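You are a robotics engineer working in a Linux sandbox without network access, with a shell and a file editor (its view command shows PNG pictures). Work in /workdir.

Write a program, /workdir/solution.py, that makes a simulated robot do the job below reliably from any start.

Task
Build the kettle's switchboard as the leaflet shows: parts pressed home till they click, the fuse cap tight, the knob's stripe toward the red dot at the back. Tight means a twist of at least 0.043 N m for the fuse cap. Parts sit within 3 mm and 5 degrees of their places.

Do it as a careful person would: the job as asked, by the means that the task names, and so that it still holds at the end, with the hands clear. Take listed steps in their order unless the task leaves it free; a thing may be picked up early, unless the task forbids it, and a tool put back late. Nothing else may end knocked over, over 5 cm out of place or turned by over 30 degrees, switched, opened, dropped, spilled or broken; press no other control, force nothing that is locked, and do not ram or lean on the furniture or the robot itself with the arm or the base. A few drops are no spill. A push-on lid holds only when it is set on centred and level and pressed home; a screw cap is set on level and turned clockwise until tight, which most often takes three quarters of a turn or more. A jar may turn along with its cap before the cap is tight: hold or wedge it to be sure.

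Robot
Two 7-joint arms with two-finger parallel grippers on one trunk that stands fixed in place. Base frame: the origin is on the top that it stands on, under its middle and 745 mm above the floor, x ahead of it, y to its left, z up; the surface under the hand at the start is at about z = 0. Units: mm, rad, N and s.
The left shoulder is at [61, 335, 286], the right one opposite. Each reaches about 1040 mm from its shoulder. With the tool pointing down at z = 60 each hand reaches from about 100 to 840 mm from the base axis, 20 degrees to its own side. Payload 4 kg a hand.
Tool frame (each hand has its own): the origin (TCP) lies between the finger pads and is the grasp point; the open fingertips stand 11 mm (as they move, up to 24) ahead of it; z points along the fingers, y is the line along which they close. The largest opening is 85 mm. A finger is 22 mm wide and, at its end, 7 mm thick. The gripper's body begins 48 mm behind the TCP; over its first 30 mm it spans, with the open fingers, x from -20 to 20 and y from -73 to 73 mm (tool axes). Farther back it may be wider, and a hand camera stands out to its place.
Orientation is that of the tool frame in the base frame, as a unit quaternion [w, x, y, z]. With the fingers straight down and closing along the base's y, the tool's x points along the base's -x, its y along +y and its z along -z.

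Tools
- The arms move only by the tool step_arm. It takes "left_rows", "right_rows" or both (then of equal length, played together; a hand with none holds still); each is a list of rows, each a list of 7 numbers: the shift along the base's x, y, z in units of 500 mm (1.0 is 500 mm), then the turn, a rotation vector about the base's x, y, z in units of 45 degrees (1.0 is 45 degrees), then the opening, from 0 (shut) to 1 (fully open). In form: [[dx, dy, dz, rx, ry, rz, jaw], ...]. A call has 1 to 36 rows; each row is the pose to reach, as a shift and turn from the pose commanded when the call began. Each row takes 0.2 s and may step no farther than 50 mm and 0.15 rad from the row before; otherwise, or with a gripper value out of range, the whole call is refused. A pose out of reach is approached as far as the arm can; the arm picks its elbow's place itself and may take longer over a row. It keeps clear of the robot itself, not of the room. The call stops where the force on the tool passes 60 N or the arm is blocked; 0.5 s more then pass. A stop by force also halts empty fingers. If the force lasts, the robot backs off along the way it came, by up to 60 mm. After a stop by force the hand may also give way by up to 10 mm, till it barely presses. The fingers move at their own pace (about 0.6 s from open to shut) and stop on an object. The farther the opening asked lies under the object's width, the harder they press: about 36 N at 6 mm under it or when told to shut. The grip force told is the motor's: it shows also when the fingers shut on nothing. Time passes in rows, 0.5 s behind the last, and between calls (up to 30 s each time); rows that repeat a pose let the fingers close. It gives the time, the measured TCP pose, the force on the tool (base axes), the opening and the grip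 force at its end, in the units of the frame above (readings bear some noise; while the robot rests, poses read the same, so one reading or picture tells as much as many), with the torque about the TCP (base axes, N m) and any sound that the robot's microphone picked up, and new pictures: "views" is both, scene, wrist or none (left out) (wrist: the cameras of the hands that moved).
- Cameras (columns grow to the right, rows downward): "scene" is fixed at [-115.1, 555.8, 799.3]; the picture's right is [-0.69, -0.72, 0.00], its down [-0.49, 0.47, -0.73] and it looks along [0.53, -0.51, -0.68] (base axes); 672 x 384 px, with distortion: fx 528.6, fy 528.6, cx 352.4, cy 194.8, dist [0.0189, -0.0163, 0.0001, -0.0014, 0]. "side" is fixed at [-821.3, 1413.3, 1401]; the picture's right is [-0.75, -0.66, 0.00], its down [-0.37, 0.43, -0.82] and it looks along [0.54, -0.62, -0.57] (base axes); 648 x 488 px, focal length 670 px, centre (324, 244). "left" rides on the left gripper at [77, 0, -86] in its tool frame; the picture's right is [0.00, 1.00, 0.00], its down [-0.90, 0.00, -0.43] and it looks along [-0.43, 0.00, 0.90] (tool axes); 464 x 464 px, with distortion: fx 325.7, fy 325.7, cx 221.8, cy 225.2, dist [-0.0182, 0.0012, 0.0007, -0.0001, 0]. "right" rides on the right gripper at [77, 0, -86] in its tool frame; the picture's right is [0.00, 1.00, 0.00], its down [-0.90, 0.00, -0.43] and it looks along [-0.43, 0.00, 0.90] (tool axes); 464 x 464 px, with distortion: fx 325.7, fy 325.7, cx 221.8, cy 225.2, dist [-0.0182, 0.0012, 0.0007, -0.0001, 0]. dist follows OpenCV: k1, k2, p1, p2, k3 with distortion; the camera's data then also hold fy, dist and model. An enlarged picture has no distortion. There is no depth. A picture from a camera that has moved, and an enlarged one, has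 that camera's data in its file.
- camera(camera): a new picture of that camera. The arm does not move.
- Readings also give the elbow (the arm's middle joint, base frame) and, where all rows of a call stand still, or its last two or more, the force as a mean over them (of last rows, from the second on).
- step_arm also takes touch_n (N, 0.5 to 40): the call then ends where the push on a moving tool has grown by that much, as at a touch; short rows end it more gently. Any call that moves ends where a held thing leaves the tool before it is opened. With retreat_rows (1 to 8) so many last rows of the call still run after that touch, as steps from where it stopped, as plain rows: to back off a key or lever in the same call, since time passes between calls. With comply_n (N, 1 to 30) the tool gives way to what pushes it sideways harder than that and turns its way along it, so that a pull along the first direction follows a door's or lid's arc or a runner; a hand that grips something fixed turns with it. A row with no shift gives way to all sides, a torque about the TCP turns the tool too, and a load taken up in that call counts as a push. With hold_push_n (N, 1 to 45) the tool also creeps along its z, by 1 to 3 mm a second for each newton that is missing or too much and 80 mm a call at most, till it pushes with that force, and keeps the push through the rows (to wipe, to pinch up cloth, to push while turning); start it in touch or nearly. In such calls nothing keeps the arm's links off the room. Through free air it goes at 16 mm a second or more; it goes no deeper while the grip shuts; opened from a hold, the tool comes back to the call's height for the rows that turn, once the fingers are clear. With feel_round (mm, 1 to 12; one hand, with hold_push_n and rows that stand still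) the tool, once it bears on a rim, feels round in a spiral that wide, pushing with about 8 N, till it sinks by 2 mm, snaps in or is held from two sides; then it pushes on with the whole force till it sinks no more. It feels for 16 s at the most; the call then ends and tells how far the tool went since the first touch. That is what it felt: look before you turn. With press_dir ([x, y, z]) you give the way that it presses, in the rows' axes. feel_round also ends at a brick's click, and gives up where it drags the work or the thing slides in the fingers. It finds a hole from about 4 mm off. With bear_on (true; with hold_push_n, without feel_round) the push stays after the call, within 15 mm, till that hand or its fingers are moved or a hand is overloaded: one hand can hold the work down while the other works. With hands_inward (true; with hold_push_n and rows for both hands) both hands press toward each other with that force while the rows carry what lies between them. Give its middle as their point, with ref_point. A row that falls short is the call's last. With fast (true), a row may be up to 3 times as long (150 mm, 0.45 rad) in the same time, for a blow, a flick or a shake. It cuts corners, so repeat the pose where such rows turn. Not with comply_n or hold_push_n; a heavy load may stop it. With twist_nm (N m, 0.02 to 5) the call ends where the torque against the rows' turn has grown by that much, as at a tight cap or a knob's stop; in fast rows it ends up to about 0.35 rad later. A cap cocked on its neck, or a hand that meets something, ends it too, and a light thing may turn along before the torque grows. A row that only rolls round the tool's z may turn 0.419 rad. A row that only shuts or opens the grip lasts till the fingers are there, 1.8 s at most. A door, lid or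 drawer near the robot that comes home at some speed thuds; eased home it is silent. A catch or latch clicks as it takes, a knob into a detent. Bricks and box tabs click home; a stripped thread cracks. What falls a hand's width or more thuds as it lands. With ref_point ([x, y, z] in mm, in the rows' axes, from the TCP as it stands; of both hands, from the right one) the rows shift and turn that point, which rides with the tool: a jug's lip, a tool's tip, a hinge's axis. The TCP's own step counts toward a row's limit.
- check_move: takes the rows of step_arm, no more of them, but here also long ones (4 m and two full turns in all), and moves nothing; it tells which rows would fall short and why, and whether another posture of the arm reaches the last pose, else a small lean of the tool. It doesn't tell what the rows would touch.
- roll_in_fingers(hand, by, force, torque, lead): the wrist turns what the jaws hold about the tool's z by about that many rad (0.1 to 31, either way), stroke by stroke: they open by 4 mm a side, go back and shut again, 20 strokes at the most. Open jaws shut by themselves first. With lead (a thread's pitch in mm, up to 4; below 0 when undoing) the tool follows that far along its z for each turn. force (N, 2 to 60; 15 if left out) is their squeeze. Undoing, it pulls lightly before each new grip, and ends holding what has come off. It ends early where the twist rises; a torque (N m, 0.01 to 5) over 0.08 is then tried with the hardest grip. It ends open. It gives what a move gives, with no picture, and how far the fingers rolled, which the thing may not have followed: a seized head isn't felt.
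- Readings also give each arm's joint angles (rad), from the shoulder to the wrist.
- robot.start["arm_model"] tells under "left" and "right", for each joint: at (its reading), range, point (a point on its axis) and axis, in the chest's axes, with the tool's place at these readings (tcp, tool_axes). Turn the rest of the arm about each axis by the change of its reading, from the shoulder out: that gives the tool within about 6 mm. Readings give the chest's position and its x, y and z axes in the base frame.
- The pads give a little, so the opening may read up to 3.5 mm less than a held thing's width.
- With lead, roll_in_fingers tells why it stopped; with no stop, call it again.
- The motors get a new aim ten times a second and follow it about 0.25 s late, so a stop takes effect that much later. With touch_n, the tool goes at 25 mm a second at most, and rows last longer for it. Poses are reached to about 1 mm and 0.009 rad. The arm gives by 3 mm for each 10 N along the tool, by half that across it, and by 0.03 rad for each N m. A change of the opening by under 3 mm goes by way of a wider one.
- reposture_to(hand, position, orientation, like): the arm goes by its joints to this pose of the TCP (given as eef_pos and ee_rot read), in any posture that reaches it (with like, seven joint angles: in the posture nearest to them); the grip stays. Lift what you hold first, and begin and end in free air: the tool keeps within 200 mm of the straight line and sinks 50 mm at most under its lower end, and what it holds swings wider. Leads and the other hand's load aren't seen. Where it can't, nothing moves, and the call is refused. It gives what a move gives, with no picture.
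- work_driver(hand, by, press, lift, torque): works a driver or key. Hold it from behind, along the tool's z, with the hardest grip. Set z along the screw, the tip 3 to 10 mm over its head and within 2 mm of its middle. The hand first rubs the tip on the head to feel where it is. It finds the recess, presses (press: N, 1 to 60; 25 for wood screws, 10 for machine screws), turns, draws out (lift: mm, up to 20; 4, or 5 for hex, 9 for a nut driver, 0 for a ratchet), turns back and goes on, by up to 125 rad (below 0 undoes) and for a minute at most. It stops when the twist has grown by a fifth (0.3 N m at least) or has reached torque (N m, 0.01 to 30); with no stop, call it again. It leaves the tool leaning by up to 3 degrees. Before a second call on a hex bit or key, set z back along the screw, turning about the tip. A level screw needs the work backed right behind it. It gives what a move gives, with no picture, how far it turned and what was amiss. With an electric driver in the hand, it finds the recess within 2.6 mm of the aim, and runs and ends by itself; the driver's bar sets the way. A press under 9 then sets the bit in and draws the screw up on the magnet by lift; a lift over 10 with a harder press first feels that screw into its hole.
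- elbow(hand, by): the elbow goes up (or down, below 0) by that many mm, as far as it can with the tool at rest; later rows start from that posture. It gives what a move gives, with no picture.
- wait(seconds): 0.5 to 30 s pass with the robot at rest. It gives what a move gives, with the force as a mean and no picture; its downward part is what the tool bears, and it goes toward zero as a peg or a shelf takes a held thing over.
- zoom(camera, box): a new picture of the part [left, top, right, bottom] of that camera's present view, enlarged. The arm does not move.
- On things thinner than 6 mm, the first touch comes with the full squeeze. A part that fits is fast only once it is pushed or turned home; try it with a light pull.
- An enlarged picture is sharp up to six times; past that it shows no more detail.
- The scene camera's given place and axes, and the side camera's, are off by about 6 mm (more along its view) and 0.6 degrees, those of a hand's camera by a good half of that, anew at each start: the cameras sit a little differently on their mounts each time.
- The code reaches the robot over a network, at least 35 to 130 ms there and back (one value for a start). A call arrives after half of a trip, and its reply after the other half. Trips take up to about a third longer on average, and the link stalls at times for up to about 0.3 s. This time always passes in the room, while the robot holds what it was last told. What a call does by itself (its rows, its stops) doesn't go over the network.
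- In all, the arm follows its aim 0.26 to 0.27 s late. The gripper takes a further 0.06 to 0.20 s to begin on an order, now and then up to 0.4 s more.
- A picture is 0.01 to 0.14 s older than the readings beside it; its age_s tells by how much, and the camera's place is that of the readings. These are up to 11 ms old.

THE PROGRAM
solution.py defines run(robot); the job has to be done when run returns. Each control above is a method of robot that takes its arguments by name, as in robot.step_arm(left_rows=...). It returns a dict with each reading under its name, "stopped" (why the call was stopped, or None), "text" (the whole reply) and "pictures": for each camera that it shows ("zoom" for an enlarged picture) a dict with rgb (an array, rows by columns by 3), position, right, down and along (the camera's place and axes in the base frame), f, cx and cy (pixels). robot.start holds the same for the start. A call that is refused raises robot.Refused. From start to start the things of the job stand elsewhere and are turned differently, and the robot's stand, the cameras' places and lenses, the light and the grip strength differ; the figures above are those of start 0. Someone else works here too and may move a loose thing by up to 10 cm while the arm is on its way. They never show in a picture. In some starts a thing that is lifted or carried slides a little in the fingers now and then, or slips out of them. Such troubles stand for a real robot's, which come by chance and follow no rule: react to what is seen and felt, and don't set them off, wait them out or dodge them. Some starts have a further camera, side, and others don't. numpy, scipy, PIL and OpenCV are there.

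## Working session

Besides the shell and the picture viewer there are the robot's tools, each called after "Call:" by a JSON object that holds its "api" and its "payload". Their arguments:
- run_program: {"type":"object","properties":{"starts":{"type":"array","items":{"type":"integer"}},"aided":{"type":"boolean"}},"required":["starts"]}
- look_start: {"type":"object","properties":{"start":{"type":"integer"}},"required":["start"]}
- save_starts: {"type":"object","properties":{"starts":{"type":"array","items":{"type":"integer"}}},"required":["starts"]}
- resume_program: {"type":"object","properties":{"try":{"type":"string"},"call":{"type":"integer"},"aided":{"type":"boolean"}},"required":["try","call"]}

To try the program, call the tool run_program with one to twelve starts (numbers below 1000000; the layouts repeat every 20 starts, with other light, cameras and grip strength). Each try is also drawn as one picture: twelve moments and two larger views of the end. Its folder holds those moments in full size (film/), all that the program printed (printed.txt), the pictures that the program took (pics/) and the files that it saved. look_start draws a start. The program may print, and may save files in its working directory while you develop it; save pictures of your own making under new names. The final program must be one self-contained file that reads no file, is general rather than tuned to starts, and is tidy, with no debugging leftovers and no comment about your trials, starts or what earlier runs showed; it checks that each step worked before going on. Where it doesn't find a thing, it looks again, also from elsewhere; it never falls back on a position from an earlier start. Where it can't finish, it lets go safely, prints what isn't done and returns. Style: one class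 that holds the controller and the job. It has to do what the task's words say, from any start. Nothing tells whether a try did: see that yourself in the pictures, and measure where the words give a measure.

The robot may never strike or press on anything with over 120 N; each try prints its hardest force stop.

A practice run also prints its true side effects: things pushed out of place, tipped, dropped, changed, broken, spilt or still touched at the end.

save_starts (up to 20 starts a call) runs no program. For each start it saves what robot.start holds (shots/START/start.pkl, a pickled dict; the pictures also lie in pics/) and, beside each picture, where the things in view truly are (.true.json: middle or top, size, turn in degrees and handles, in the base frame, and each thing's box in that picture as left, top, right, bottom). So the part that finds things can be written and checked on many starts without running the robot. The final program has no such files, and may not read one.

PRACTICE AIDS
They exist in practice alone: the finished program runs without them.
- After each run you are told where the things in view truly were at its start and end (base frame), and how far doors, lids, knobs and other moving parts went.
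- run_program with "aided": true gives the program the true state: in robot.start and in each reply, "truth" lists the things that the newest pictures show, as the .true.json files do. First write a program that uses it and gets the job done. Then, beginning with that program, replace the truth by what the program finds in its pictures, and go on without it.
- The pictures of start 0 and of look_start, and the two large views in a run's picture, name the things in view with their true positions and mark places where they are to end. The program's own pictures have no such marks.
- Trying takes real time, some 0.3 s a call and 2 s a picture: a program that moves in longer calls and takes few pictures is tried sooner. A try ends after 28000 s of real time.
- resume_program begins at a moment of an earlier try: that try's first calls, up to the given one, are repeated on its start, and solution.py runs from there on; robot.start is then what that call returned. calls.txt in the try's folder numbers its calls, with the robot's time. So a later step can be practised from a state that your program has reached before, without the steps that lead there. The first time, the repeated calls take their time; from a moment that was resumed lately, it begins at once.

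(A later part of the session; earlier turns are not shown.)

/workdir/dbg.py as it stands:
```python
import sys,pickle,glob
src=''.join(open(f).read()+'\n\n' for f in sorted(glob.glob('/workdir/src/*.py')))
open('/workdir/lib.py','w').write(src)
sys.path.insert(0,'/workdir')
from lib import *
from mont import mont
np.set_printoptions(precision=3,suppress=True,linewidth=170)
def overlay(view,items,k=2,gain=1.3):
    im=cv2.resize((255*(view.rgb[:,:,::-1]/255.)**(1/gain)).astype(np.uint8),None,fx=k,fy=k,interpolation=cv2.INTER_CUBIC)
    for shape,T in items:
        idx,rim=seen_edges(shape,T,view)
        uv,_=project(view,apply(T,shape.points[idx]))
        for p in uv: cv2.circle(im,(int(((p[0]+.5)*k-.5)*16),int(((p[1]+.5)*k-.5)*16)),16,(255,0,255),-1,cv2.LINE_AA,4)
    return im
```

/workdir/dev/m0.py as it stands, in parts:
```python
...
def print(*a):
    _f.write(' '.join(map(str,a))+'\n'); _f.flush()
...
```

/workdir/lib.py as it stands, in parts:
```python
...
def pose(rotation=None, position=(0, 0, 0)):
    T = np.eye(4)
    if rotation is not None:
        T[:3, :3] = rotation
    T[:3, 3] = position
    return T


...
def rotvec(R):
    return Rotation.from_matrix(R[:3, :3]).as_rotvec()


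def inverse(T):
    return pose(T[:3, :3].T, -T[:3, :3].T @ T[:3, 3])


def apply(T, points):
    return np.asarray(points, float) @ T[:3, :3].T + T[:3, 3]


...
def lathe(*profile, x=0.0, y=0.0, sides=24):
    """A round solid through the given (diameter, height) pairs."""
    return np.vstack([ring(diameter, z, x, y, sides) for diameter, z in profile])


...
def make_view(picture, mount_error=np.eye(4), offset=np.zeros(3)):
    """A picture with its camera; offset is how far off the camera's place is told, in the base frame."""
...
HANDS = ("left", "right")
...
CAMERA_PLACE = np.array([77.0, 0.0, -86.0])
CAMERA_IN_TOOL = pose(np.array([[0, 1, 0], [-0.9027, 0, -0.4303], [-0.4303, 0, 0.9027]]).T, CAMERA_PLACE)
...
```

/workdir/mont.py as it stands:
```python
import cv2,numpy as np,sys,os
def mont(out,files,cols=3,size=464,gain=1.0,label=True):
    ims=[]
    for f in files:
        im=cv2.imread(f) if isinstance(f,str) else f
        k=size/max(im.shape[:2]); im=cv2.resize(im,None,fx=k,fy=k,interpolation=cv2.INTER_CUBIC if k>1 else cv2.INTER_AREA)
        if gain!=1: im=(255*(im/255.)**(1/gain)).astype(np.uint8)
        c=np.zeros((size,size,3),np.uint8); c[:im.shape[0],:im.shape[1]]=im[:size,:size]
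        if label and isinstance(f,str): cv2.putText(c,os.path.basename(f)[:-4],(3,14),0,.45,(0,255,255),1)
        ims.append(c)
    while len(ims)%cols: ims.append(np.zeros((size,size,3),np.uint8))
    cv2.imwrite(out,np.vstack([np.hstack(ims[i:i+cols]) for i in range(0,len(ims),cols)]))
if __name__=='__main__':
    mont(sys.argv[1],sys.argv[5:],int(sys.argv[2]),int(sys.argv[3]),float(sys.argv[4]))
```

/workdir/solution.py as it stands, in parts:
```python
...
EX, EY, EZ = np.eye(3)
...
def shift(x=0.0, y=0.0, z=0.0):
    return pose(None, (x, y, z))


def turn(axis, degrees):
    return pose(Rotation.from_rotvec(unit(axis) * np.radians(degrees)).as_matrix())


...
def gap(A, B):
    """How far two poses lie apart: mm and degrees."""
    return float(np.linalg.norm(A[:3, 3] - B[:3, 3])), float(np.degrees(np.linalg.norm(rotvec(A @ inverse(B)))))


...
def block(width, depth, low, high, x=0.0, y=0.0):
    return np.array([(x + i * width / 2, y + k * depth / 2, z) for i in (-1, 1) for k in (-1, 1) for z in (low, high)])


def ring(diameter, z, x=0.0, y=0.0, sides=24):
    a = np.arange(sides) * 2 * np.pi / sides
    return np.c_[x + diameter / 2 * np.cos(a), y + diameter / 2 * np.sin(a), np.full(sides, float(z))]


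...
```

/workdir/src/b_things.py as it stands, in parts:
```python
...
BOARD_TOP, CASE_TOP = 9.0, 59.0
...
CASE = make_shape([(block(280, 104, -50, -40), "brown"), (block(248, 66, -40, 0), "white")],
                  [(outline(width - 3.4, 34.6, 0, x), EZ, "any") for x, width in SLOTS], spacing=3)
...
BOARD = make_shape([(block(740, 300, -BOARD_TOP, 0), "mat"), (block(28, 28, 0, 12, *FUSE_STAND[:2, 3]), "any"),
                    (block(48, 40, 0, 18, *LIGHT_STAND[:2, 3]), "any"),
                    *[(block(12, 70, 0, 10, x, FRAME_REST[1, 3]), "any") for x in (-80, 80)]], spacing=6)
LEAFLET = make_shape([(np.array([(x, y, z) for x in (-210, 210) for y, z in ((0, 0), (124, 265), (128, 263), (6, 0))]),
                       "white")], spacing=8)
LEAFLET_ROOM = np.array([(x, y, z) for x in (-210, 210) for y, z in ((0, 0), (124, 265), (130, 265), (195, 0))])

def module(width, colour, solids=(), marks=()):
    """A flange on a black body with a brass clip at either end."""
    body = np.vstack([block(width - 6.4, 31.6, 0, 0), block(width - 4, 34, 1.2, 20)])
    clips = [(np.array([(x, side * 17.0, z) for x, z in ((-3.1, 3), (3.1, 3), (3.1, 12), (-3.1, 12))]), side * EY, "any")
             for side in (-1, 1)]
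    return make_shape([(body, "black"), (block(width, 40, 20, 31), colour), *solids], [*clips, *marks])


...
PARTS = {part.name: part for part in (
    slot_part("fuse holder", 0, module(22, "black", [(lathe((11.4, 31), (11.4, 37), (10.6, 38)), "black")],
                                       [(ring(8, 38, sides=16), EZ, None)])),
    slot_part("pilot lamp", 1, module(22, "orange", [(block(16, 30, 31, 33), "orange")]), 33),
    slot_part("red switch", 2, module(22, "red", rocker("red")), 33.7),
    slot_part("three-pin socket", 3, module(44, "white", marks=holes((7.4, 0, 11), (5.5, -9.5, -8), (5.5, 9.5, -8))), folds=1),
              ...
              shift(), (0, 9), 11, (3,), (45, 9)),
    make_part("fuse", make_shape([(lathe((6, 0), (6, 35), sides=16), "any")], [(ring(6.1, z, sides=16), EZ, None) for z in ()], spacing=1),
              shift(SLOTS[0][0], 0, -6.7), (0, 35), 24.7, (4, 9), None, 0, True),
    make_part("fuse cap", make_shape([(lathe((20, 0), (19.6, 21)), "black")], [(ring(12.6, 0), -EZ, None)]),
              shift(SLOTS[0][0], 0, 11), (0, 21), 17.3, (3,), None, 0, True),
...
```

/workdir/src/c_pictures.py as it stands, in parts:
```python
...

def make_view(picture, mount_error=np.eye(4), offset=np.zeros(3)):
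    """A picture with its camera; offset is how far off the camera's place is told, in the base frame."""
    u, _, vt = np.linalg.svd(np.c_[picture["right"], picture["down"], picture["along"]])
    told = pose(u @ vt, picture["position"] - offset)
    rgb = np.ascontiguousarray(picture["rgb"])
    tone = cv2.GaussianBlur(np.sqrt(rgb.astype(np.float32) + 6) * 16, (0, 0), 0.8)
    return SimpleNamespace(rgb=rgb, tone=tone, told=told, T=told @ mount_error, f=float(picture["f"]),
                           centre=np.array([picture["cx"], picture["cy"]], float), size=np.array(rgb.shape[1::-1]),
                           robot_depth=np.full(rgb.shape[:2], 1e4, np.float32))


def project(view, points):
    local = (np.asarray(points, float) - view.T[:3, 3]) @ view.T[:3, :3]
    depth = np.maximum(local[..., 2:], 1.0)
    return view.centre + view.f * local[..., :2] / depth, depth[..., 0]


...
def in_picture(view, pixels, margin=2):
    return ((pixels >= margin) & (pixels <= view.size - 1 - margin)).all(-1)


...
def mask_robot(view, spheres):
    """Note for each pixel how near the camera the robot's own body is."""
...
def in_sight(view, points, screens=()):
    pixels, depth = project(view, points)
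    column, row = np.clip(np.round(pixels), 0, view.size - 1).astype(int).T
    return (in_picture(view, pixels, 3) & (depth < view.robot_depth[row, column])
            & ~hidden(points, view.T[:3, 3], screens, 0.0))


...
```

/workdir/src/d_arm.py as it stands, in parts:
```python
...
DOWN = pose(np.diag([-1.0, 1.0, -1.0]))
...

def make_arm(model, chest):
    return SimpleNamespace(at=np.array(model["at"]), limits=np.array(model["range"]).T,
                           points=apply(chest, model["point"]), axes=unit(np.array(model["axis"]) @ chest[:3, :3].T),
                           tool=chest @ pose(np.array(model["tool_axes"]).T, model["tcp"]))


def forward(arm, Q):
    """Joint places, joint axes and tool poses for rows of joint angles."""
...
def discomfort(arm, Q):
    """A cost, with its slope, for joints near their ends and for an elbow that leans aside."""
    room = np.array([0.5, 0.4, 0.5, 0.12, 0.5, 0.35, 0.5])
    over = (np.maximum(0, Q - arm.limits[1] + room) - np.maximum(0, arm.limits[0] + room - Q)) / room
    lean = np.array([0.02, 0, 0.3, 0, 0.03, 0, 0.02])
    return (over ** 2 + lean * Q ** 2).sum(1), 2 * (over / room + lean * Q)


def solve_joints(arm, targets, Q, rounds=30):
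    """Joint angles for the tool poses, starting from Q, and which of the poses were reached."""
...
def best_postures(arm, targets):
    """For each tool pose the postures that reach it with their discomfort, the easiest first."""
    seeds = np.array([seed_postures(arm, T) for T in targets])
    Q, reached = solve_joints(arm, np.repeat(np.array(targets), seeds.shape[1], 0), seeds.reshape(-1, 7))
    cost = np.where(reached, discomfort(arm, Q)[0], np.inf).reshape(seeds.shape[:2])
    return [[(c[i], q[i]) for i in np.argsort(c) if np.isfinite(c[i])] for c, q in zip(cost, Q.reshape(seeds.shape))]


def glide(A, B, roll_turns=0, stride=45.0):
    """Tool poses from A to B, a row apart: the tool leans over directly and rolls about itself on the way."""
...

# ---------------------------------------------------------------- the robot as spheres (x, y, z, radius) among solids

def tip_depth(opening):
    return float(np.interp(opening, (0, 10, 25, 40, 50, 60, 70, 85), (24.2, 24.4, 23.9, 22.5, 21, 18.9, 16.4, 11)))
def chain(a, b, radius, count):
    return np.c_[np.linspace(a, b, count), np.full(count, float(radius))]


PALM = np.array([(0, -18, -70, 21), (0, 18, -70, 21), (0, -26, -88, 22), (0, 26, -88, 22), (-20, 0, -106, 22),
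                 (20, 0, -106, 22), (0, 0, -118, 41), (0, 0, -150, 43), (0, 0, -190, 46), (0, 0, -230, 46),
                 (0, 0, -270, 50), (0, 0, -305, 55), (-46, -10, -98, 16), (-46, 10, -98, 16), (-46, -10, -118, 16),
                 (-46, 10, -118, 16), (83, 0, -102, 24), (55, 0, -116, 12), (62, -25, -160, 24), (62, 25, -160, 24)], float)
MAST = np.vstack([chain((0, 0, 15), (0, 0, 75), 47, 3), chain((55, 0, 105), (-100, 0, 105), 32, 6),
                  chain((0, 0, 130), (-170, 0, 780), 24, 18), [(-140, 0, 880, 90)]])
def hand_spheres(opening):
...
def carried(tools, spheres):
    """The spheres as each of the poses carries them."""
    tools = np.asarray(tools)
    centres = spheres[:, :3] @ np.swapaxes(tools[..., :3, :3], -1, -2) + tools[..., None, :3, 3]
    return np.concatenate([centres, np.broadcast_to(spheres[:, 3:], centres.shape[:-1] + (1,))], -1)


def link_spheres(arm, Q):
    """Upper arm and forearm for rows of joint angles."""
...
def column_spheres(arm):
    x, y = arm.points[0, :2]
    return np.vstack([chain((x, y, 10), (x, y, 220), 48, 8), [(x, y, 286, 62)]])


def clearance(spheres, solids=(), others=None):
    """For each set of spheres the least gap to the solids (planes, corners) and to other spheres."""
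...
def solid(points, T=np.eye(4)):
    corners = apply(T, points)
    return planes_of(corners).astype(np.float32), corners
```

View /tmp/m.png

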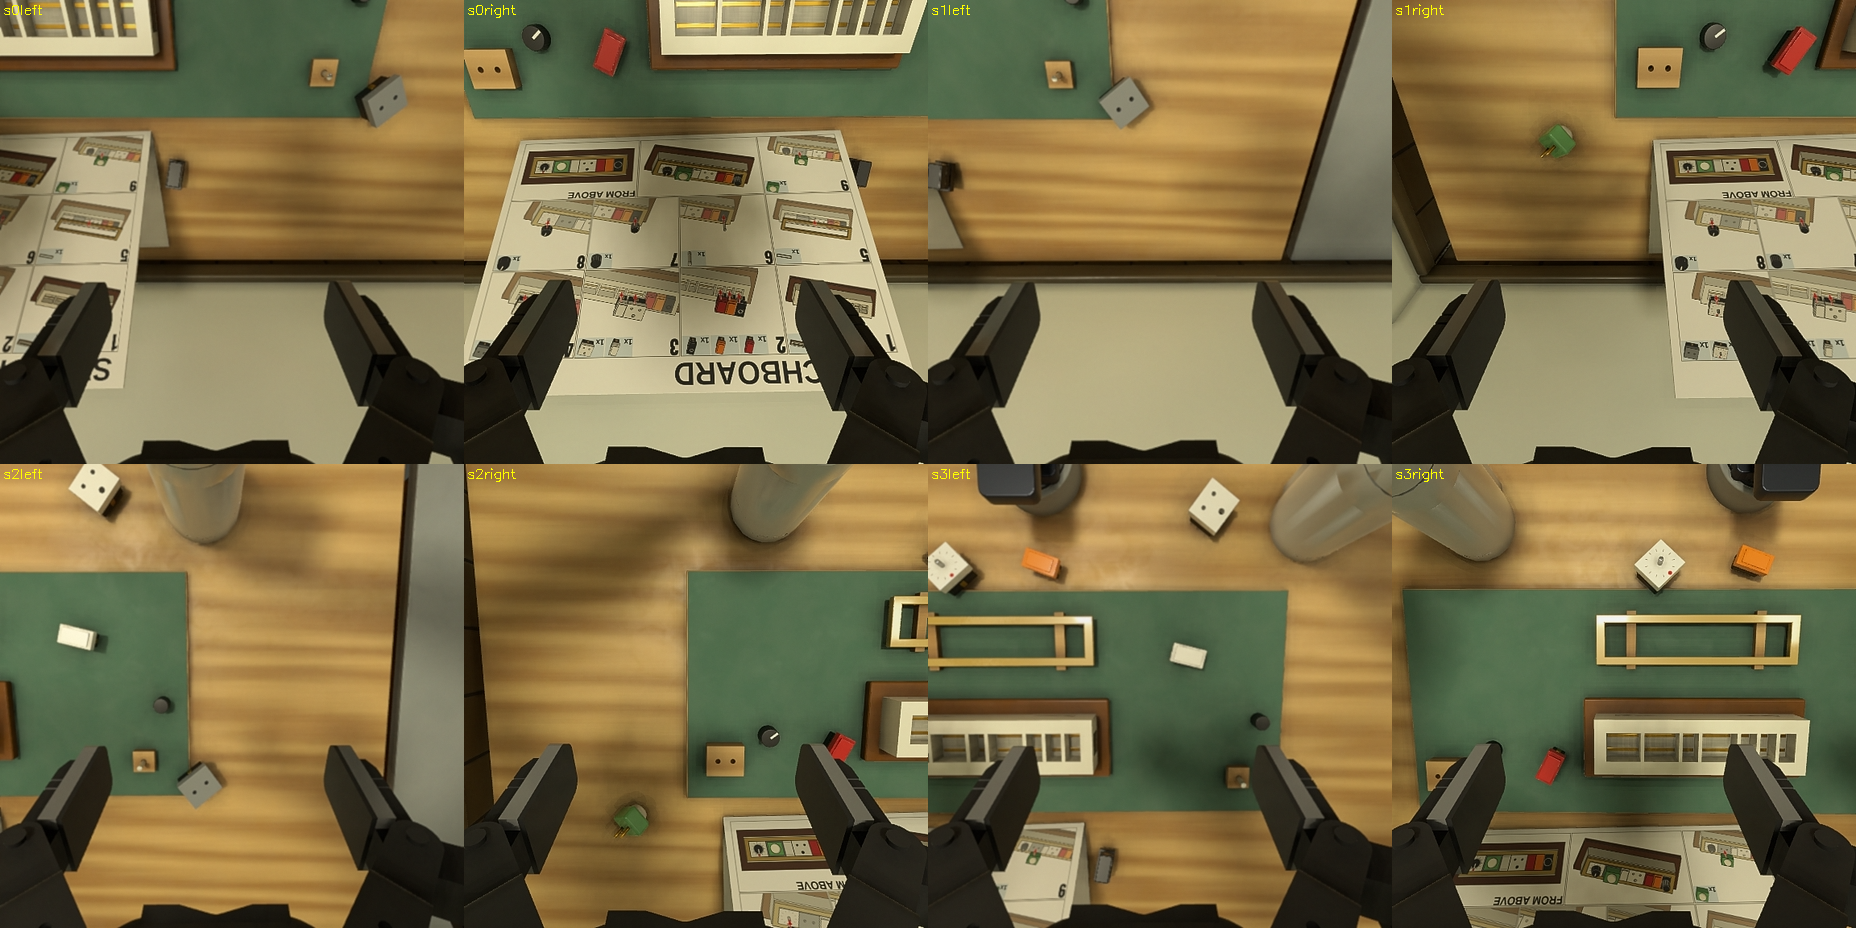

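```bash
cd /workdir && cat > /tmp/t.py <<'E'
import sys; sys.path.insert(0,'/workdir')
from dbg import *
L=pickle.load(open('runs/009_start0/log.pkl','rb'))
for h in HANDS:
    X=[]
    for e in L:
        if e['hand']!=h: continue
        v=make_view(e['pic']); M=inverse(e['tool'])@v.told
        X.append([*np.degrees(rotvec(inverse(CAMERA_IN_TOOL)@M)),*M[:3,3],*(v.told[:3,3]-apply(e['tool'],CAMERA_PLACE))])
    X=np.array(X); print(h,len(X),X.mean(0),X.std(0))
print(L[0]['pic']['right'],L[0]['pic']['position'])
for s in range(8):
    st=pickle.load(open(f'shots/{s}/start.pkl','rb'))
    for h in HANDS:
        w,x,y,z=st[h+'_ee_rot']; T=pose(Rotation.from_quat([x,y,z,w]).as_matrix(),st[h+'_eef_pos']); p=st['pictures'][h]
        M=inverse(T)@make_view(p).told; print(s,h,st[h+'_ee_rot'],M[:3,3],np.degrees(rotvec(inverse(CAMERA_IN_TOOL)@M)),p['f'],p['cx'],p['cy'],p['rgb'].shape)
print(list(st))
E
python3 /tmp/t.py; head -12 runs/013_start0/calls.txt | cut -c1-300; grep -h -m3 "swing" runs/010_start0/log.txt | cut -c1-400
```

```text
left 33 [  0.009   0.004  -0.014  76.859  -0.039 -85.908  -0.062   0.271  -0.177] [0.044 0.038 0.047 0.273 0.16  0.264 0.165 0.177 0.18 ]
right 24 [  0.005   0.02   -0.024  76.684  -0.031 -87.298   0.676  -0.432   1.389] [0.062 0.038 0.054 0.62  0.682 0.226 0.164 0.191 0.223]
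[-0.776 -0.631  0.001] [579.4 111.8 256.3]
0 left [0.0, 0.0, 1.0, 0.0] [ 76.9   0.3 -85.8] [ 0.01   0.018 -0.041] 325.7 221.8 225.2 (464, 464, 3)
0 right [0.0, 0.0, 1.0, 0.0] [ 76.3  -0.4 -87.3] [ 0.     0.042 -0.023] 325.7 221.8 225.2 (464, 464, 3)
1 left [0.001, -0.001, 1.0, 0.0] [ 76.628   0.153 -85.753] [ 0.081 -0.071  0.068] 325.7 221.8 225.2 (464, 464, 3)
1 right [0.0, 0.0, 1.0, 0.0] [ 76.4  -1.2 -87.5] [0.005 0.023 0.032] 325.7 221.8 225.2 (464, 464, 3)
2 left [0.0, 0.0, 1.0, 0.0] [ 76.8   0.1 -85.8] [-0.028  0.006 -0.056] 325.7 221.8 225.2 (464, 464, 3)
2 right [0.0, 0.0, 1.0, 0.0] [ 76.6  -0.6 -87.2] [-0.018  0.028 -0.057] 325.7 221.8 225.2 (464, 464, 3)
3 left [0.0, 0.0, 1.0, 0.0] [ 76.9   0.  -85.6] [-0.023  0.09  -0.028] 325.7 221.8 225.2 (464, 464, 3)
3 right [0.0, 0.0, 1.0, 0.0] [ 76.3  -0.5 -87.3] [-0.031  0.078 -0.031] 325.7 221.8 225.2 (464, 464, 3)
4 left [0.0, 0.0, 1.0, 0.0] [ 76.8  -0.2 -85.5] [-0.077 -0.063  0.028] 325.7 221.8 225.2 (464, 464, 3)
4 right [0.0, 0.0, 1.0, 0.0] [ 77.6   0.4 -87.7] [-0.084 -0.074  0.022] 325.7 221.8 225.2 (464, 464, 3)
5 left [0.0, 0.0, 1.0, 0.0] [ 76.7  -0.3 -85.8] [ 0.015 -0.072 -0.003] 325.7 221.8 225.2 (464, 464, 3)
5 right [0.0, 0.0, 1.0, 0.0] [ 77.4   0.6 -87.9] [ 0.026 -0.103 -0.011] 325.7 221.8 225.2 (464, 464, 3)
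6 left [0.0, 0.0, 1.0, 0.0] [ 77.    0.2 -85.9] [ 0.038  0.011 -0.019] 325.7 221.8 225.2 (464, 464, 3)
6 right [0.0, 0.0, 1.0, 0.0] [ 76.3  -0.7 -86.9] [ 0.02   0.011 -0.022] 325.7 221.8 225.2 (464, 464, 3)
7 left [0.0, 0.0, 1.0, 0.0] [ 76.7  -0.1 -85.8] [-0.028  0.013 -0.081] 325.7 221.8 225.2 (464, 464, 3)
7 right [0.0, 0.0, 1.0, 0.0] [ 76.5  -0.8 -87.6] [-0.013  0.019 -0.07 ] 325.7 221.8 225.2 (464, 464, 3)
['stopped', 'text', 'time_s', 'left_eef_pos', 'left_ee_rot', 'left_force', 'left_torque', 'left_width', 'left_grasp_force', 'left_joint angles', 'left_elbow', 'right_eef_pos', 'right_ee_rot', 'right_force', 'right_torque', 'right_width', 'right_grasp_force', 'right_joint angles', 'right_elbow', 'chest position', 'chest axes', 'head pan, tilt', 'pictures', 'arm_model']
1 9.3 s reposture_to
2 16.0 s reposture_to
3 18.3 s reposture_to
4 19.5 s step_arm
5 20.8 s step_arm
6 22.6 s step_arm
7 24.1 s step_arm
8 26.2 s reposture_to
9 27.4 s step_arm
10 29.5 s step_arm
11 32.9 s step_arm
12 34.1 s step_arm
swing [-0.1  0.   0.1  2.  -0.   1.1  0.2] 12.5 t=9.3 p=[350.3, 400.0, 249.7] F=[-0.1, 0.2, -0.3] M=[0.01, 0.01, 0.0] w=85.5 g=0.0 q=[-0.1, 0.0, 0.2, 2.0, -0.0, 1.1, 0.3] 
swing [-0.2  0.   0.1  2.  -0.   1.1  0.2] 9.4 t=16.1 p=[350.4, -400.0, 250.4] F=[-0.1, 0.5, 0.2] M=[0.0, -0.01, 0.0] w=85.1 g=0.0 q=[-0.1, 0.0, 0.2, 2.0, -0.0, 1.1, 0.3] 
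swing [ 0.3  0.6 -0.1  1.6  0.1  1.   0.5] 3.5 t=18.5 p=[530.4, 169.9, 150.0] F=[0.1, -1.3, -0.2] M=[0.0, 0.02, 0.01] w=85.5 g=0.0 q=[0.2, 0.6, -0.1, 1.6, 0.1, 1.0, 0.5] 
```

```bash
cd /workdir && python3 - <<'E'
import re
p='src/c_pictures.py'; s=open(p).read()
old=s[s.index('def make_view'):s.index('def project')]
new='''def make_view(picture, hand, tcp, mount):
    """A hand camera's picture, with the tool's pose and the camera's."""
    u, _, vt = np.linalg.svd(np.c_[picture["right"], picture["down"], picture["along"]])
    tool = pose(u @ vt @ CAMERA_IN_TOOL[:3, :3].T, tcp)
    rgb = np.ascontiguousarray(picture["rgb"])
    tone = cv2.GaussianBlur(np.sqrt(rgb.astype(np.float32) + 6) * 16, (0, 0), 0.8)
    return SimpleNamespace(rgb=rgb, tone=tone, hand=hand, tool=tool, T=tool @ mount, f=float(picture["f"]),
                           centre=np.array([picture["cx"], picture["cy"]], float), size=np.array(rgb.shape[1::-1]),
                           robot_depth=np.full(rgb.shape[:2], 1e4, np.float32))


'''
open(p,'w').write(s.replace(old,new))
p='src/b_things.py'; s=open(p).read()
s=s.replace('''sides=16), "any")], [(ring(6.1, z, sides=16), EZ, None) for z in ()], spacing=1),''','''sides=16), "any")], spacing=1),''')
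s=s.replace('lathe((20, 0), (19.6, 21))','lathe((19.6, 0), (19.3, 21))')
s=s.replace('''

def module(''','''
ROOM = [block(4000, 4000, -200, -BOARD_TOP), block(4000, 200, -BOARD_TOP, 2000, y=545),
        block(200, 4000, -BOARD_TOP, 2000, x=815)]
UNSEEN_ROOM = [block(4000, 4000, -200, 110), block(600, 4000, 0, 275, x=750), block(200, 4000, 0, 2000, x=835),
               block(4000, 200, 0, 2000, y=-775)]


def module(''',1)
open(p,'w').write(s)
p='src/d_arm.py'; s=open(p).read()
s=s.replace('''

# ---------------------------------------------------------------- the robot as spheres''','''

def through(poses, roll_turns=0, stride=45.0):
    """Rows along the poses; the extra turns are made on the leg that turns most."""
    legs = [(A, B) for A, B in zip(poses, poses[1:]) if max(gap(A, B)) > 0.01] or [(poses[0], poses[-1])]
    widest = np.argmax([gap(A, B)[1] for A, B in legs])
    return [T for i, (A, B) in enumerate(legs) for T in glide(A, B, roll_turns * (i == widest), stride)]


def track(arm, path, q):
    """The joint angles along a path that begins near the posture q, or None where the arm cannot follow."""
    Q = [q]
    for T in path:
        found, reached = solve_joints(arm, T[None], Q[-1][None], 7)
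        if not reached[0] or np.abs(found[0] - Q[-1]).max() > 0.6:
            return None
        Q.append(found[0])
    return np.array(Q[1:])


def raised(T, level):
    return shift(z=max(0.0, level - T[2, 3])) @ T


def upright_tool(x, y, z, yaw=180.0, lean=0.0):
    return shift(x, y, z) @ turn(EZ, yaw) @ turn(EY, lean) @ DOWN


def camera_over(x, y, z, yaw=180.0, lean=0.0):
    """The tool pose that puts its camera at this place."""
    return upright_tool(x, y, z, yaw, lean) @ shift(*-CAMERA_PLACE)


# ---------------------------------------------------------------- the robot as spheres''',1)
open(p,'w').write(s)
E
cat > src/y1_control.py <<'E'
# ---------------------------------------------------------------- the controller and the job

class Builder:
    """Drives the two arms and builds the switchboard."""

    def __init__(self, robot):
        self.robot, self.reply = robot, robot.start
        chest = pose(np.array(robot.start["chest axes"]).T, robot.start["chest position"])
        self.arms = {hand: make_arm(robot.start["arm_model"][hand], chest) for hand in HANDS}
        self.lenses = {hand: robot.start["pictures"][hand] for hand in HANDS}
        self.aim = {hand: self.measured(hand) for hand in HANDS}
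        self.opening = dict.fromkeys(HANDS, 85.0)
        self.mount = dict.fromkeys(HANDS, CAMERA_IN_TOOL)
        self.held = None
        self.board = self.case = self.leaflet = None
        self.loose, self.built, self.sounds = {}, [], []

    # ------------------------------------------------------------ readings and plain moves

    def order(self, control, **arguments):
        """Call one of the robot's controls; True when it ran to its end."""
        self.reply = getattr(self.robot, control)(**arguments)
        for line in re.findall(r"heard: (.*)", self.reply["text"]):
            self.sounds += re.findall(r"snap|click|pop|crack|thud", line)
        return not self.reply["stopped"] and "out of reach" not in self.reply["text"]

    def measured(self, hand):
        w, x, y, z = self.reply[hand + "_ee_rot"]
        return pose(Rotation.from_quat([x, y, z, w]).as_matrix(), self.reply[hand + "_eef_pos"])

    def joints(self, hand):
        return np.array(self.reply[hand + "_joint angles"], float)

    def width(self, hand):
        return float(self.reply[hand + "_width"])

    def follow(self, hand, path, **options):
        """Play the tool poses as rows; True when they ran to their end."""
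        for first in range(0, len(path), 20):
            start, leg = self.aim[hand], path[first:first + 20]
            rows = [[*(T[:3, 3] - start[:3, 3]) / 500, *rotvec(T @ inverse(start)) / (np.pi / 4), self.opening[hand] / 85]
                    for T in leg]
            arrived = self.order("step_arm", **{hand + "_rows": np.array(rows).tolist()}, **options)
            self.aim[hand] = leg[-1] if arrived else self.measured(hand)
            if not arrived:
                return False
        return True

    def move(self, hand, goal, stride=45.0, rest=0, **options):
        return self.follow(hand, glide(self.aim[hand], goal, stride=stride) + [goal] * rest, **options)

    def move_exactly(self, hand, goal, stride=45.0, rest=0, **options):
        """Move so that the reading, which stays a little off the commanded pose, comes to the goal."""
        aim, now = self.aim[hand], self.measured(hand)
        corrected = pose((aim @ inverse(now) @ goal)[:3, :3], goal[:3, 3] + aim[:3, 3] - now[:3, 3])
        return self.move(hand, corrected, stride, rest, **options)

    def grip(self, hand, opening):
        self.opening[hand] = float(np.clip(opening, 0, 85))
        return self.follow(hand, [self.aim[hand]])

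    def swing(self, hand, goal, posture):
        x, y, z, w = Rotation.from_matrix(goal[:3, :3]).as_quat().tolist()
        arrived = self.order("reposture_to", hand=hand, position=goal[:3, 3].tolist(), orientation=[w, x, y, z],
                             like=posture.tolist())
        self.aim[hand] = goal if arrived else self.measured(hand)
        return arrived

    # ------------------------------------------------------------ getting about

    def things(self):
        """Everything that stands on the table, by name: its shape and pose."""
        things = {name: (PARTS[name].shape, T) for name, T in self.loose.items()}
        things.update({name: (PARTS[name].shape, self.case @ PARTS[name].seat) for name in self.built})
        fixed = {"board": (BOARD, self.board), "case": (CASE, self.case), "leaflet": (LEAFLET, self.leaflet)}
        return {**things, **{name: thing for name, thing in fixed.items() if thing[1] is not None}}

    def obstacles(self, but=()):
        if self.board is None or self.leaflet is None:
            return [solid(points) for points in UNSEEN_ROOM]
        return [solid(LEAFLET_ROOM, self.leaflet), *[solid(points, self.board) for points in ROOM],
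                *[solid(points, T) for name, (shape, T) in self.things().items() if name not in but
                  for points, _ in shape.solids]]

    def arm_spheres(self, hand):
        return np.vstack([link_spheres(self.arms[hand], self.joints(hand))[0],
                          carried(self.measured(hand), np.vstack([PALM, chain((0, -30, -20), (0, 30, -20), 45, 2)]))])

    def trunk_spheres(self):
        return np.vstack([MAST, *map(column_spheres, self.arms.values())])

    def tool_spheres(self, hand):
        """The hand with what it holds, in the tool's axes."""
        spheres = hand_spheres(max(self.opening[hand], min(self.width(hand), 85)))
        if self.held and self.held.hand == hand:
            points = apply(self.held.T, self.held.part.shape.points[::5])
            spheres = np.vstack([spheres, np.c_[points, np.zeros(len(points))]])
        return spheres

    def room_for_links(self, hand, Q, solids, bystander):
        links = link_spheres(self.arms[hand], Q)
        others = np.vstack([MAST, column_spheres(self.arms[other_hand(hand)]), bystander])
        return np.minimum(clearance(links[:, 2:], solids, others),
                          clearance(links[:, -3:], (), column_spheres(self.arms[hand])))

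    def find_way(self, hand, goal, posture):
        """A clear way to a pose: rows, then a swing of the joints where rows would strain the arm, then rows again."""
        start, now, arm = self.aim[hand], self.joints(hand), self.arms[hand]
        solids, bystander = self.obstacles(), self.arm_spheres(other_hand(hand))
        spheres, others = self.tool_spheres(hand), np.vstack([self.trunk_spheres(), bystander])

        def room(tools, Q=None):
            if Q is None:
                return clearance(carried(tools, spheres), solids, others)
            return self.room_for_links(hand, Q, solids, bystander)

        def is_clear(tools, Q=None, margin=14):
            ends = room([start, goal], None if Q is None else np.array([now, posture]))
            away = np.linalg.norm(np.array(tools)[:, None, :3, 3] - [start[:3, 3], goal[:3, 3]], axis=2)
            return (room(tools, Q) > np.minimum(margin, (ends + 0.15 * np.maximum(0, away - 30)).min(1)) - 1).all()

        strain = discomfort(arm, np.array([now, posture]))[0]
        levels = [0, *(z for z in (130, 170, 230, 300, 380, 440) if z > min(start[2, 3], goal[2, 3]))]
        for level, middle in itertools.product(levels, (False, True)):
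            A, B = raised(start, level), raised(goal, level)
            corners = [start, A, *([detour(A, B)] if middle else []), B, goal]
            for turns in (0, -1, 1) if gap(start, goal)[1] > 70 and not middle else (0,):
                path = through(corners, turns)
                Q = track(arm, path, now) if is_clear(through(corners, turns, 15)) else None
                if (Q is not None and np.abs(Q[-1] - posture).max() < 0.8 and is_clear(path, Q)
                        and discomfort(arm, Q)[0].max() < strain.max() + 0.4):
                    return path, None, []
            if middle or min(A[2, 3], B[2, 3]) < 125:
                continue
            up, down = through([start, A]), through([B, goal])
            rising, sinking = track(arm, up, now), track(arm, through([goal, B]), posture)
            if rising is not None and sinking is not None and is_clear(up + down):
                Q = np.linspace(rising[-1], sinking[-1], 30)
                tools = forward(arm, Q)[2]
                stray = np.linalg.norm(tools[:, :3, 3] - np.linspace(A[:3, 3], B[:3, 3], 30), axis=1).max()
                direct = stray < 170 and tools[:, 2, 3].min() > min(A[2, 3], B[2, 3]) - 40
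                if (direct or level >= 380) and is_clear(tools, margin=25) and is_clear(tools, Q, 20):
                    return up * (A[2, 3] > start[2, 3]), (B, sinking[-1]), down * (B[2, 3] > goal[2, 3])
        return None

    def travel(self, hand, goal, posture=None):
        """Bring the hand to a pose; True when it got there."""
        postures = [q for _, q in best_postures(self.arms[hand], [goal])[0][:1]] if posture is None else [posture]
        way = self.find_way(hand, goal, postures[0]) if postures else None
        if way is None:
            return False
        before, swing, after = way
        try:
            return self.follow(hand, before) and (not swing or self.swing(hand, *swing)) and self.follow(hand, after)
        except self.robot.Refused:
            return False

    # ------------------------------------------------------------ looking

    def look(self, hand, point=None, size=None):
        """A picture by the hand's camera: all that it sees, or so many mm around a point."""
        lens = self.lenses[hand]
        full = np.array(lens["rgb"].shape[1::-1])
        box = [0, 0, *full]
        if point is not None:
            local = apply(inverse(self.measured(hand) @ self.mount[hand]), point)
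            depth = max(local[2], 30)
            half = np.clip(size / 2 * lens["f"] / depth, full.min() / 12 + 1, full.min() / 2)
            middle = np.clip((lens["cx"], lens["cy"]) + lens["f"] * local[:2] / depth, half, full - half)
            box = [*np.round(middle - half), *np.minimum(np.round(middle - half) + round(2 * half), full)]
        self.order("zoom", camera=hand, box=[int(side) for side in box])
        view = make_view(self.reply["pictures"]["zoom"], hand, self.measured(hand)[:3, 3], self.mount[hand])
        fingers = hand_spheres(min(self.width(hand), 85))
        mask_robot(view, np.vstack([carried(view.tool, fingers[fingers[:, 2] > -95]), self.trunk_spheres(),
                                    self.arm_spheres(other_hand(hand))]))
        return view

E
cat >> src/d_arm.py <<'E'
E
python3 - <<'E'
p='/workdir/src/d_arm.py'; s=open(p).read()
s=s.replace('''def upright_tool(''','''def detour(A, B):
    """A pose half way between two, drawn in to where the arms have most room."""
    path = glide(A, B, stride=10)
    T = path[len(path) // 2].copy()
    T[0, 3] = 330
    return T


def upright_tool(''',1)
s=s.replace('''def make_arm(''','''def other_hand(hand):
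    return HANDS[1 - HANDS.index(hand)]


def make_arm(''',1)
open(p,'w').write(s)
E
mkdir -p dev2; cat > dev2/log.py <<'E'

import time as _time, pickle as _pickle, sys as _sys
_f=open('log.txt','w'); _t0=_time.time(); _views=[]
def note(*a):
    _f.write(' '.join(map(str,a))+'\n'); _f.flush()
np.set_printoptions(precision=2,suppress=True,linewidth=200)
_order=Builder.order
def _logged(self,control,**a):
    c0=_time.process_time(); cpu=c0-getattr(self,'_cpu',c0)
    who='<'.join(f.f_code.co_name for f in (_sys._getframe(k) for k in range(1,5) if _depth()>k+1))
    try: ok=_order(self,control,**a)
    except Exception as e:
        note('REFUSED',control,who,str(e)[:300]); raise
    r=self.reply; self._n=getattr(self,'_n',0)+1
    h=a.get('hand') or a.get('camera') or ('left' if 'left_rows' in a else 'right')
    extra={k:v for k,v in a.items() if k not in('left_rows','right_rows','hand','camera','position','orientation','like')}
    rows=len(a.get(h+'_rows',[]))
    txt=' | '.join(l for l in r['text'].split('\n') if l and not l.startswith(('left_','right_','chest','time_s','head pan')) and 'joints allow' not in l) if control!='zoom' else ''
    if control=='zoom': note(f"#{self._n} t={r['time_s']} cpu={cpu:.1f} zoom {h} v{len(_views)} {who}")
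    else: note(f"#{self._n} t={r['time_s']} cpu={cpu:.1f} {control[:4]} {h} {rows} {who} {extra or ''} p={r[h+'_eef_pos']} F={r[h+'_force']} M={r[h+'_torque']} w={r[h+'_width']} q={np.round(r[h+'_joint angles'],1).tolist()} {txt[:260]}")
    self._cpu=_time.process_time()
    return ok
def _depth():
    n=0; f=_sys._getframe()
    while f: n+=1; f=f.f_back
    return n-1
Builder.order=_logged
_look=Builder.look
def _looked(self,hand,point=None,size=None):
    v=_look(self,hand,point,size)
    p=dict(self.reply['pictures']['zoom'])
    _views.append(dict(pic=p,hand=hand,tcp=self.measured(hand)[:3,3],mount=self.mount[hand],truth=self.reply.get('truth'),point=point,size=size,who=_sys._getframe(1).f_code.co_name,
        depth=np.minimum(v.robot_depth,6e4).astype(np.uint16)[::2,::2].copy(),width=self.width(hand),time=self.reply['time_s'],n=self._n,case=self.case,loose=dict(self.loose),built=list(self.built),held=self.held and (self.held.part.name,self.held.T)))
    v.number=len(_views)-1
    return v
Builder.look=_looked
def dump():
    import zlib
    open('views.pkl','wb').write(_pickle.dumps(_views)); note('real',round(_time.time()-_t0))
E
cat > dev2/d1.py <<'E'
def run(robot):
    try: job(robot)
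    finally: dump()
def job(robot):
    b=Builder(robot); truth={}
    def learn():
        for t in b.reply.get('truth') or []: truth.setdefault(t['name'],t)
    learn(); rng=np.random.default_rng(0)
    def visit(h,T,zooms=True):
        ok=b.travel(h,T)
        if not ok: note('NO WAY',h,T[:3,3])
        v=b.look(h); learn()
        if not zooms: return
        for n,t in truth.items():
            if n in('leaflet','green work board'): continue
            P=np.array(t['centre'],float); big=n in('switchboard case','cover frame')
            if in_sight(v,P[None])[0] and in_picture(v,project(v,P)[0],15): b.look(h,P+rng.normal(0,3,3),320 if big else 90)
    for h in HANDS: b.move(h,raised(b.aim[h],330))
    sides=(('left',1),('right',-1)) if b.aim['left'][1,3]<-b.aim['right'][1,3] else (('right',-1),('left',1))
    for h,s in sides: visit(h,camera_over(430,s*400-20,430,lean=25))
    for h,s in sides: visit(h,camera_over(430,s*140-20,430,lean=25))
    c=truth['switchboard case']['centre']; b.case=shift(c[0],c[1],59)@turn(EZ,-90); b.board=shift(c[0]-40,c[1],9)@turn(EZ,-90)
    l=truth['leaflet']; b.leaflet=shift(*l['centre'][:2],0)@turn(EZ,l['yaw'])@shift(0,-97)
    for h,s in sides: visit(h,camera_over(300,s*140-20,430))
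    for h,s in sides: visit(h,camera_over(300,s*400-20,430))
    for h,s in sides:
        visit(h,camera_over(c[0]+60,c[1],290),False)
        visit(h,camera_over(c[0],c[1]+s*80,270,yaw=90*s),False)
        if not b.travel(h,upright_tool(330,s*450,300)): note('NO WAY park')
E
cat > build2.sh <<'E'
cd /workdir; (for f in src/[a-x]*.py; do cat $f; printf '\n\n'; done; cat src/y*.py; cat dev2/log.py; for n in "$@"; do cat dev2/$n.py; done) > solution.py; python3 -c "import ast;ast.parse(open('solution.py').read())"
E
sh build2.sh d1; python3 - <<'E'
import sys; sys.path.insert(0,'/workdir')
import os; os.chdir('/tmp')
from solution import *
print(camera_over(430,0,430,lean=25)@CAMERA_IN_TOOL); print(camera_over(380,80,270,yaw=90)@CAMERA_IN_TOOL); print(camera_over(380,80,270,yaw=90))
E
```

```text
[[ -0.    -1.    -0.01 430.  ]
 [ -1.     0.     0.     0.  ]
 [  0.     0.01  -1.   430.  ]
 [  0.     0.     0.     1.  ]]
[[ -1.     0.     0.   380.  ]
 [  0.     0.9    0.43  80.  ]
 [  0.     0.43  -0.9  270.  ]
 [  0.     0.     0.     1.  ]]
[[ -0.  -1.   0. 380.]
 [ -1.   0.   0. 157.]
 [  0.   0.  -1. 184.]
 [  0.   0.   0.   1.]]
```

```bash
cd /workdir && sed -i 's/c\[1\]+s\*80/c[1]-s*80/' dev2/d1.py && sh build2.sh d1
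```

```text
(no output)
```

Call:
{"api": "run_program", "payload": {"starts": [22,30], "aided": true}}

```text
start 22: the program crashed; ended at 8 s after 5 calls; force stops 0; side effects: none; picture: runs/016_start22/film.png
truly, at the start (base frame, mm): fuse middle [435.0, 200.0, 27.0], turned -90.0 degrees; fuse holder middle [258.0, 219.0, 28.0], turned -5.0 degrees; pilot lamp middle [374.0, -367.0, 26.0], turned 36.0 degrees; red switch middle [335.0, -295.0, 26.0], turned -72.0 degrees; three-pin socket middle [642.0, 141.0, 16.0], turned -100.0 degrees; white switch middle [299.0, 141.0, 26.0], turned -179.0 degrees; two-pin socket middle [531.0, 74.0, 16.0], turned 51.0 degrees; timer unit middle [169.0, -316.0, 26.0], turned -122.0 degrees; cover frame middle [255.0, -110.0, 24.0], turned -90.0 degrees; fuse cap middle [377.0, 285.0, 10.0], turned -1.0 degrees; timer knob middle [319.0, -387.0, 18.0], turned -117.0 degrees; night light middle [333.0, -449.0, 34.0], turned 95.0 degrees; leaflet middle [606.0, -200.0, 133.0], turned -91.0 degrees; switchboard case middle [380.0, -110.0, 34.0], turned -90.0 degrees; green work board middle [340.0, -110.0, 14.0], turned -90.0 degrees
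truly, at the end (base frame, mm): fuse middle [435.0, 200.0, 27.0], turned -90.0 degrees; fuse holder middle [258.0, 219.0, 28.0], turned -5.0 degrees; pilot lamp middle [374.0, -367.0, 26.0], turned 36.0 degrees; red switch middle [335.0, -295.0, 26.0], turned -72.0 degrees; three-pin socket middle [642.0, 141.0, 16.0], turned -100.0 degrees; white switch middle [299.0, 141.0, 26.0], turned -179.0 degrees; two-pin socket middle [531.0, 74.0, 16.0], turned 51.0 degrees; timer unit middle [169.0, -316.0, 26.0], turned -122.0 degrees; cover frame middle [255.0, -110.0, 24.0], turned -90.0 degrees; fuse cap middle [377.0, 285.0, 10.0], turned -1.0 degrees; timer knob middle [319.0, -387.0, 18.0], turned -117.0 degrees; night light middle [333.0, -449.0, 34.0], turned 95.0 degrees; leaflet middle [606.0, -200.0, 133.0], turned -91.0 degrees; switchboard case middle [380.0, -110.0, 34.0], turned -90.0 degrees; green work board middle [340.0, -110.0, 14.0], turned -90.0 degrees
Traceback (most recent call last):
  File "solution.py", line 831, in run
    try: job(robot)
         ~~~^^^^^^^
  File "solution.py", line 849, in job
    for h,s in sides: visit(h,camera_over(430,s*400-20,430,lean=25))
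                      ~~~~~^^^^^^^^^^^^^^^^^^^^^^^^^^^^^^^^^^^^^^^^^
  File "solution.py", line 841, in visit
    v=b.look(h); learn()
  File "solution.py", line 820, in _looked
    v=_look(self,hand,point,size)
  File "solution.py", line 784, in look
    self.order("zoom", camera=hand, box=[int(side) for side in box])
    ~~~~~~~~~~^^^^^^^^^^^^^^^^^^^^^^^^^^^^^^^^^^^^^^^^^^^^^^^^^^^^^^
  File "solution.py", line 809, in _logged
    if control=='zoom': note(f"#{self._n} t={r['time_s']} cpu={cpu:.1f} zoom {h} v{len(_views)} {who}")
                                             ~^^^^^^^^^^
KeyError: 'time_s'

start 30: the program crashed; ended at 8 s after 5 calls; force stops 0; side effects: none; picture: runs/016_start30/film.png
truly, at the start (base frame, mm): fuse middle [385.0, 250.0, 27.0], turned -90.0 degrees; fuse holder middle [512.0, 69.0, 19.0], turned 79.0 degrees; pilot lamp middle [113.0, 3.0, 17.0], turned 161.0 degrees; red switch middle [363.0, -241.0, 26.0], turned -117.0 degrees; three-pin socket middle [50.0, 208.0, 16.0], turned -37.0 degrees; white switch middle [223.0, 179.0, 26.0], turned -14.0 degrees; two-pin socket middle [414.0, 321.0, 22.0], turned -54.0 degrees; timer unit middle [120.0, -108.0, 26.0], turned -46.0 degrees; cover frame middle [205.0, -60.0, 24.0], turned -90.0 degrees; fuse cap middle [309.0, 276.0, 20.0], turned -84.0 degrees; timer knob middle [350.0, -323.0, 18.0], turned 37.0 degrees; night light middle [466.0, -504.0, 23.0], turned 128.0 degrees; leaflet middle [558.0, -167.0, 133.0], turned -88.0 degrees; switchboard case middle [330.0, -60.0, 34.0], turned -90.0 degrees; green work board middle [290.0, -60.0, 14.0], turned -90.0 degrees
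truly, at the end (base frame, mm): fuse middle [385.0, 250.0, 27.0], turned -90.0 degrees; fuse holder middle [512.0, 69.0, 19.0], turned 79.0 degrees; pilot lamp middle [113.0, 3.0, 17.0], turned 161.0 degrees; red switch middle [363.0, -241.0, 26.0], turned -117.0 degrees; three-pin socket middle [50.0, 208.0, 16.0], turned -37.0 degrees; white switch middle [223.0, 179.0, 26.0], turned -14.0 degrees; two-pin socket middle [414.0, 321.0, 22.0], turned -54.0 degrees; timer unit middle [120.0, -108.0, 26.0], turned -46.0 degrees; cover frame middle [205.0, -60.0, 24.0], turned -90.0 degrees; fuse cap middle [309.0, 276.0, 20.0], turned -84.0 degrees; timer knob middle [350.0, -323.0, 18.0], turned 37.0 degrees; night light middle [466.0, -504.0, 23.0], turned 128.0 degrees; leaflet middle [558.0, -167.0, 133.0], turned -88.0 degrees
Traceback (most recent call last):
  File "solution.py", line 831, in run
    try: job(robot)
         ~~~^^^^^^^
  File "solution.py", line 849, in job
    for h,s in sides: visit(h,camera_over(430,s*400-20,430,lean=25))
                      ~~~~~^^^^^^^^^^^^^^^^^^^^^^^^^^^^^^^^^^^^^^^^^
  File "solution.py", line 841, in visit
    v=b.look(h); learn()
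  File "solution.py", line 820, in _looked
    v=_look(self,hand,point,size)
  File "solution.py", line 784, in look
    self.order("zoom", camera=hand, box=[int(side) for side in box])
    ~~~~~~~~~~^^^^^^^^^^^^^^^^^^^^^^^^^^^^^^^^^^^^^^^^^^^^^^^^^^^^^^
  File "solution.py", line 809, in _logged
    if control=='zoom': note(f"#{self._n} t={r['time_s']} cpu={cpu:.1f} zoom {h} v{len(_views)} {who}")
                                             ~^^^^^^^^^^
KeyError: 'time_s'
```

```bash
cd /workdir && python3 - <<'E'
p='src/y1_control.py'; s=open(p).read()
s=s.replace('''        self.order("zoom", camera=hand, box=[int(side) for side in box])
        view = make_view(self.reply["pictures"]["zoom"], hand, self.measured(hand)[:3, 3], self.mount[hand])
''','''        picture = self.robot.zoom(camera=hand, box=[int(side) for side in box])["pictures"]["zoom"]
        view = make_view(picture, hand, self.measured(hand)[:3, 3], self.mount[hand])
''')
open(p,'w').write(s)
p='dev2/log.py'; s=open(p).read()
old=s[s.index('def _looked'):s.index('    _views.append')]
s=s.replace(old,'''class _Tap:
    def __init__(self,robot): self._r=robot; self.last=None
    def __getattr__(self,n): return getattr(self._r,n)
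    def zoom(self,**a):
        self.last=self._r.zoom(**a); return self.last
_init=Builder.__init__
def _init2(self,robot): _init(self,_Tap(robot))
Builder.__init__=_init2
def _looked(self,hand,point=None,size=None):
    c0=_time.process_time(); cpu=c0-getattr(self,'_cpu',c0)
    v=_look(self,hand,point,size); self._n=getattr(self,'_n',0)+1
    p=dict(self.robot.last['pictures']['zoom']); self.truth=self.robot.last.get('truth')
    note(f"#{self._n} cpu={cpu:.1f} zoom {hand} v{len(_views)} {_sys._getframe(1).f_code.co_name} {point if point is None else np.round(point)} {size}"); self._cpu=_time.process_time()
''').replace("truth=self.reply.get('truth')","truth=self.truth")
open(p,'w').write(s)
p='dev2/d1.py'; s=open(p).read()
s=s.replace("b.reply.get('truth') or []","getattr(b,'truth',None) or b.reply.get('truth') or []")
open(p,'w').write(s)
E
sh build2.sh d1
```

```text
(no output)
```

Call:
{"api": "run_program", "payload": {"starts": [22], "aided": true}}

```text
start 22: the program crashed; ended at 16 s after 17 calls; force stops 0; side effects: none; picture: runs/017_start22/film.png
truly, at the start (base frame, mm): fuse middle [435.0, 200.0, 27.0], turned -90.0 degrees; fuse holder middle [258.0, 219.0, 28.0], turned -5.0 degrees; pilot lamp middle [374.0, -367.0, 26.0], turned 36.0 degrees; red switch middle [335.0, -295.0, 26.0], turned -72.0 degrees; three-pin socket middle [642.0, 141.0, 16.0], turned -100.0 degrees; white switch middle [299.0, 141.0, 26.0], turned -179.0 degrees; two-pin socket middle [531.0, 74.0, 16.0], turned 51.0 degrees; timer unit middle [169.0, -316.0, 26.0], turned -122.0 degrees; cover frame middle [255.0, -110.0, 24.0], turned -90.0 degrees; fuse cap middle [377.0, 285.0, 10.0], turned -1.0 degrees; timer knob middle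 [319.0, -387.0, 18.0], turned -117.0 degrees; night light middle [333.0, -449.0, 34.0], turned 95.0 degrees; leaflet middle [606.0, -200.0, 133.0], turned -91.0 degrees; switchboard case middle [380.0, -110.0, 34.0], turned -90.0 degrees; green work board middle [340.0, -110.0, 14.0], turned -90.0 degrees
truly, at the end (base frame, mm): fuse middle [435.0, 200.0, 27.0], turned -90.0 degrees; fuse holder middle [258.0, 219.0, 28.0], turned -5.0 degrees; pilot lamp middle [374.0, -367.0, 26.0], turned 36.0 degrees; red switch middle [335.0, -295.0, 26.0], turned -72.0 degrees; three-pin socket middle [642.0, 141.0, 16.0], turned -100.0 degrees; white switch middle [299.0, 141.0, 26.0], turned -179.0 degrees; two-pin socket middle [531.0, 74.0, 16.0], turned 51.0 degrees; timer unit middle [169.0, -316.0, 26.0], turned -122.0 degrees; cover frame middle [255.0, -110.0, 24.0], turned -90.0 degrees; fuse cap middle [377.0, 285.0, 10.0], turned -1.0 degrees; timer knob middle [319.0, -387.0, 18.0], turned -117.0 degrees; night light middle [333.0, -449.0, 34.0], turned 95.0 degrees; leaflet middle [606.0, -200.0, 133.0], turned -91.0 degrees; switchboard case middle [380.0, -110.0, 34.0], turned -90.0 degrees; green work board middle [340.0, -110.0, 14.0], turned -90.0 degrees
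Traceback (most recent call last):
  File "solution.py", line 841, in run
    try: job(robot)
         ~~~^^^^^^^
  File "solution.py", line 860, in job
    for h,s in sides: visit(h,camera_over(430,s*140-20,430,lean=25))
                      ~~~~~^^^^^^^^^^^^^^^^^^^^^^^^^^^^^^^^^^^^^^^^^
  File "solution.py", line 849, in visit
    ok=b.travel(h,T)
  File "solution.py", line 762, in travel
    way = self.find_way(hand, goal, postures[0]) if postures else None
          ~~~~~~~~~~~~~^^^^^^^^^^^^^^^^^^^^^^^^^
  File "solution.py", line 756, in find_way
    return up * (A[2, 3] > start[2, 3]), (B, sinking[-1]), down * (B[2, 3] > goal[2, 3])
           ~~~^~~~~~~~~~~~~~~~~~~~~~~~~
TypeError: can't multiply sequence by non-int of type 'numpy.bool'
```

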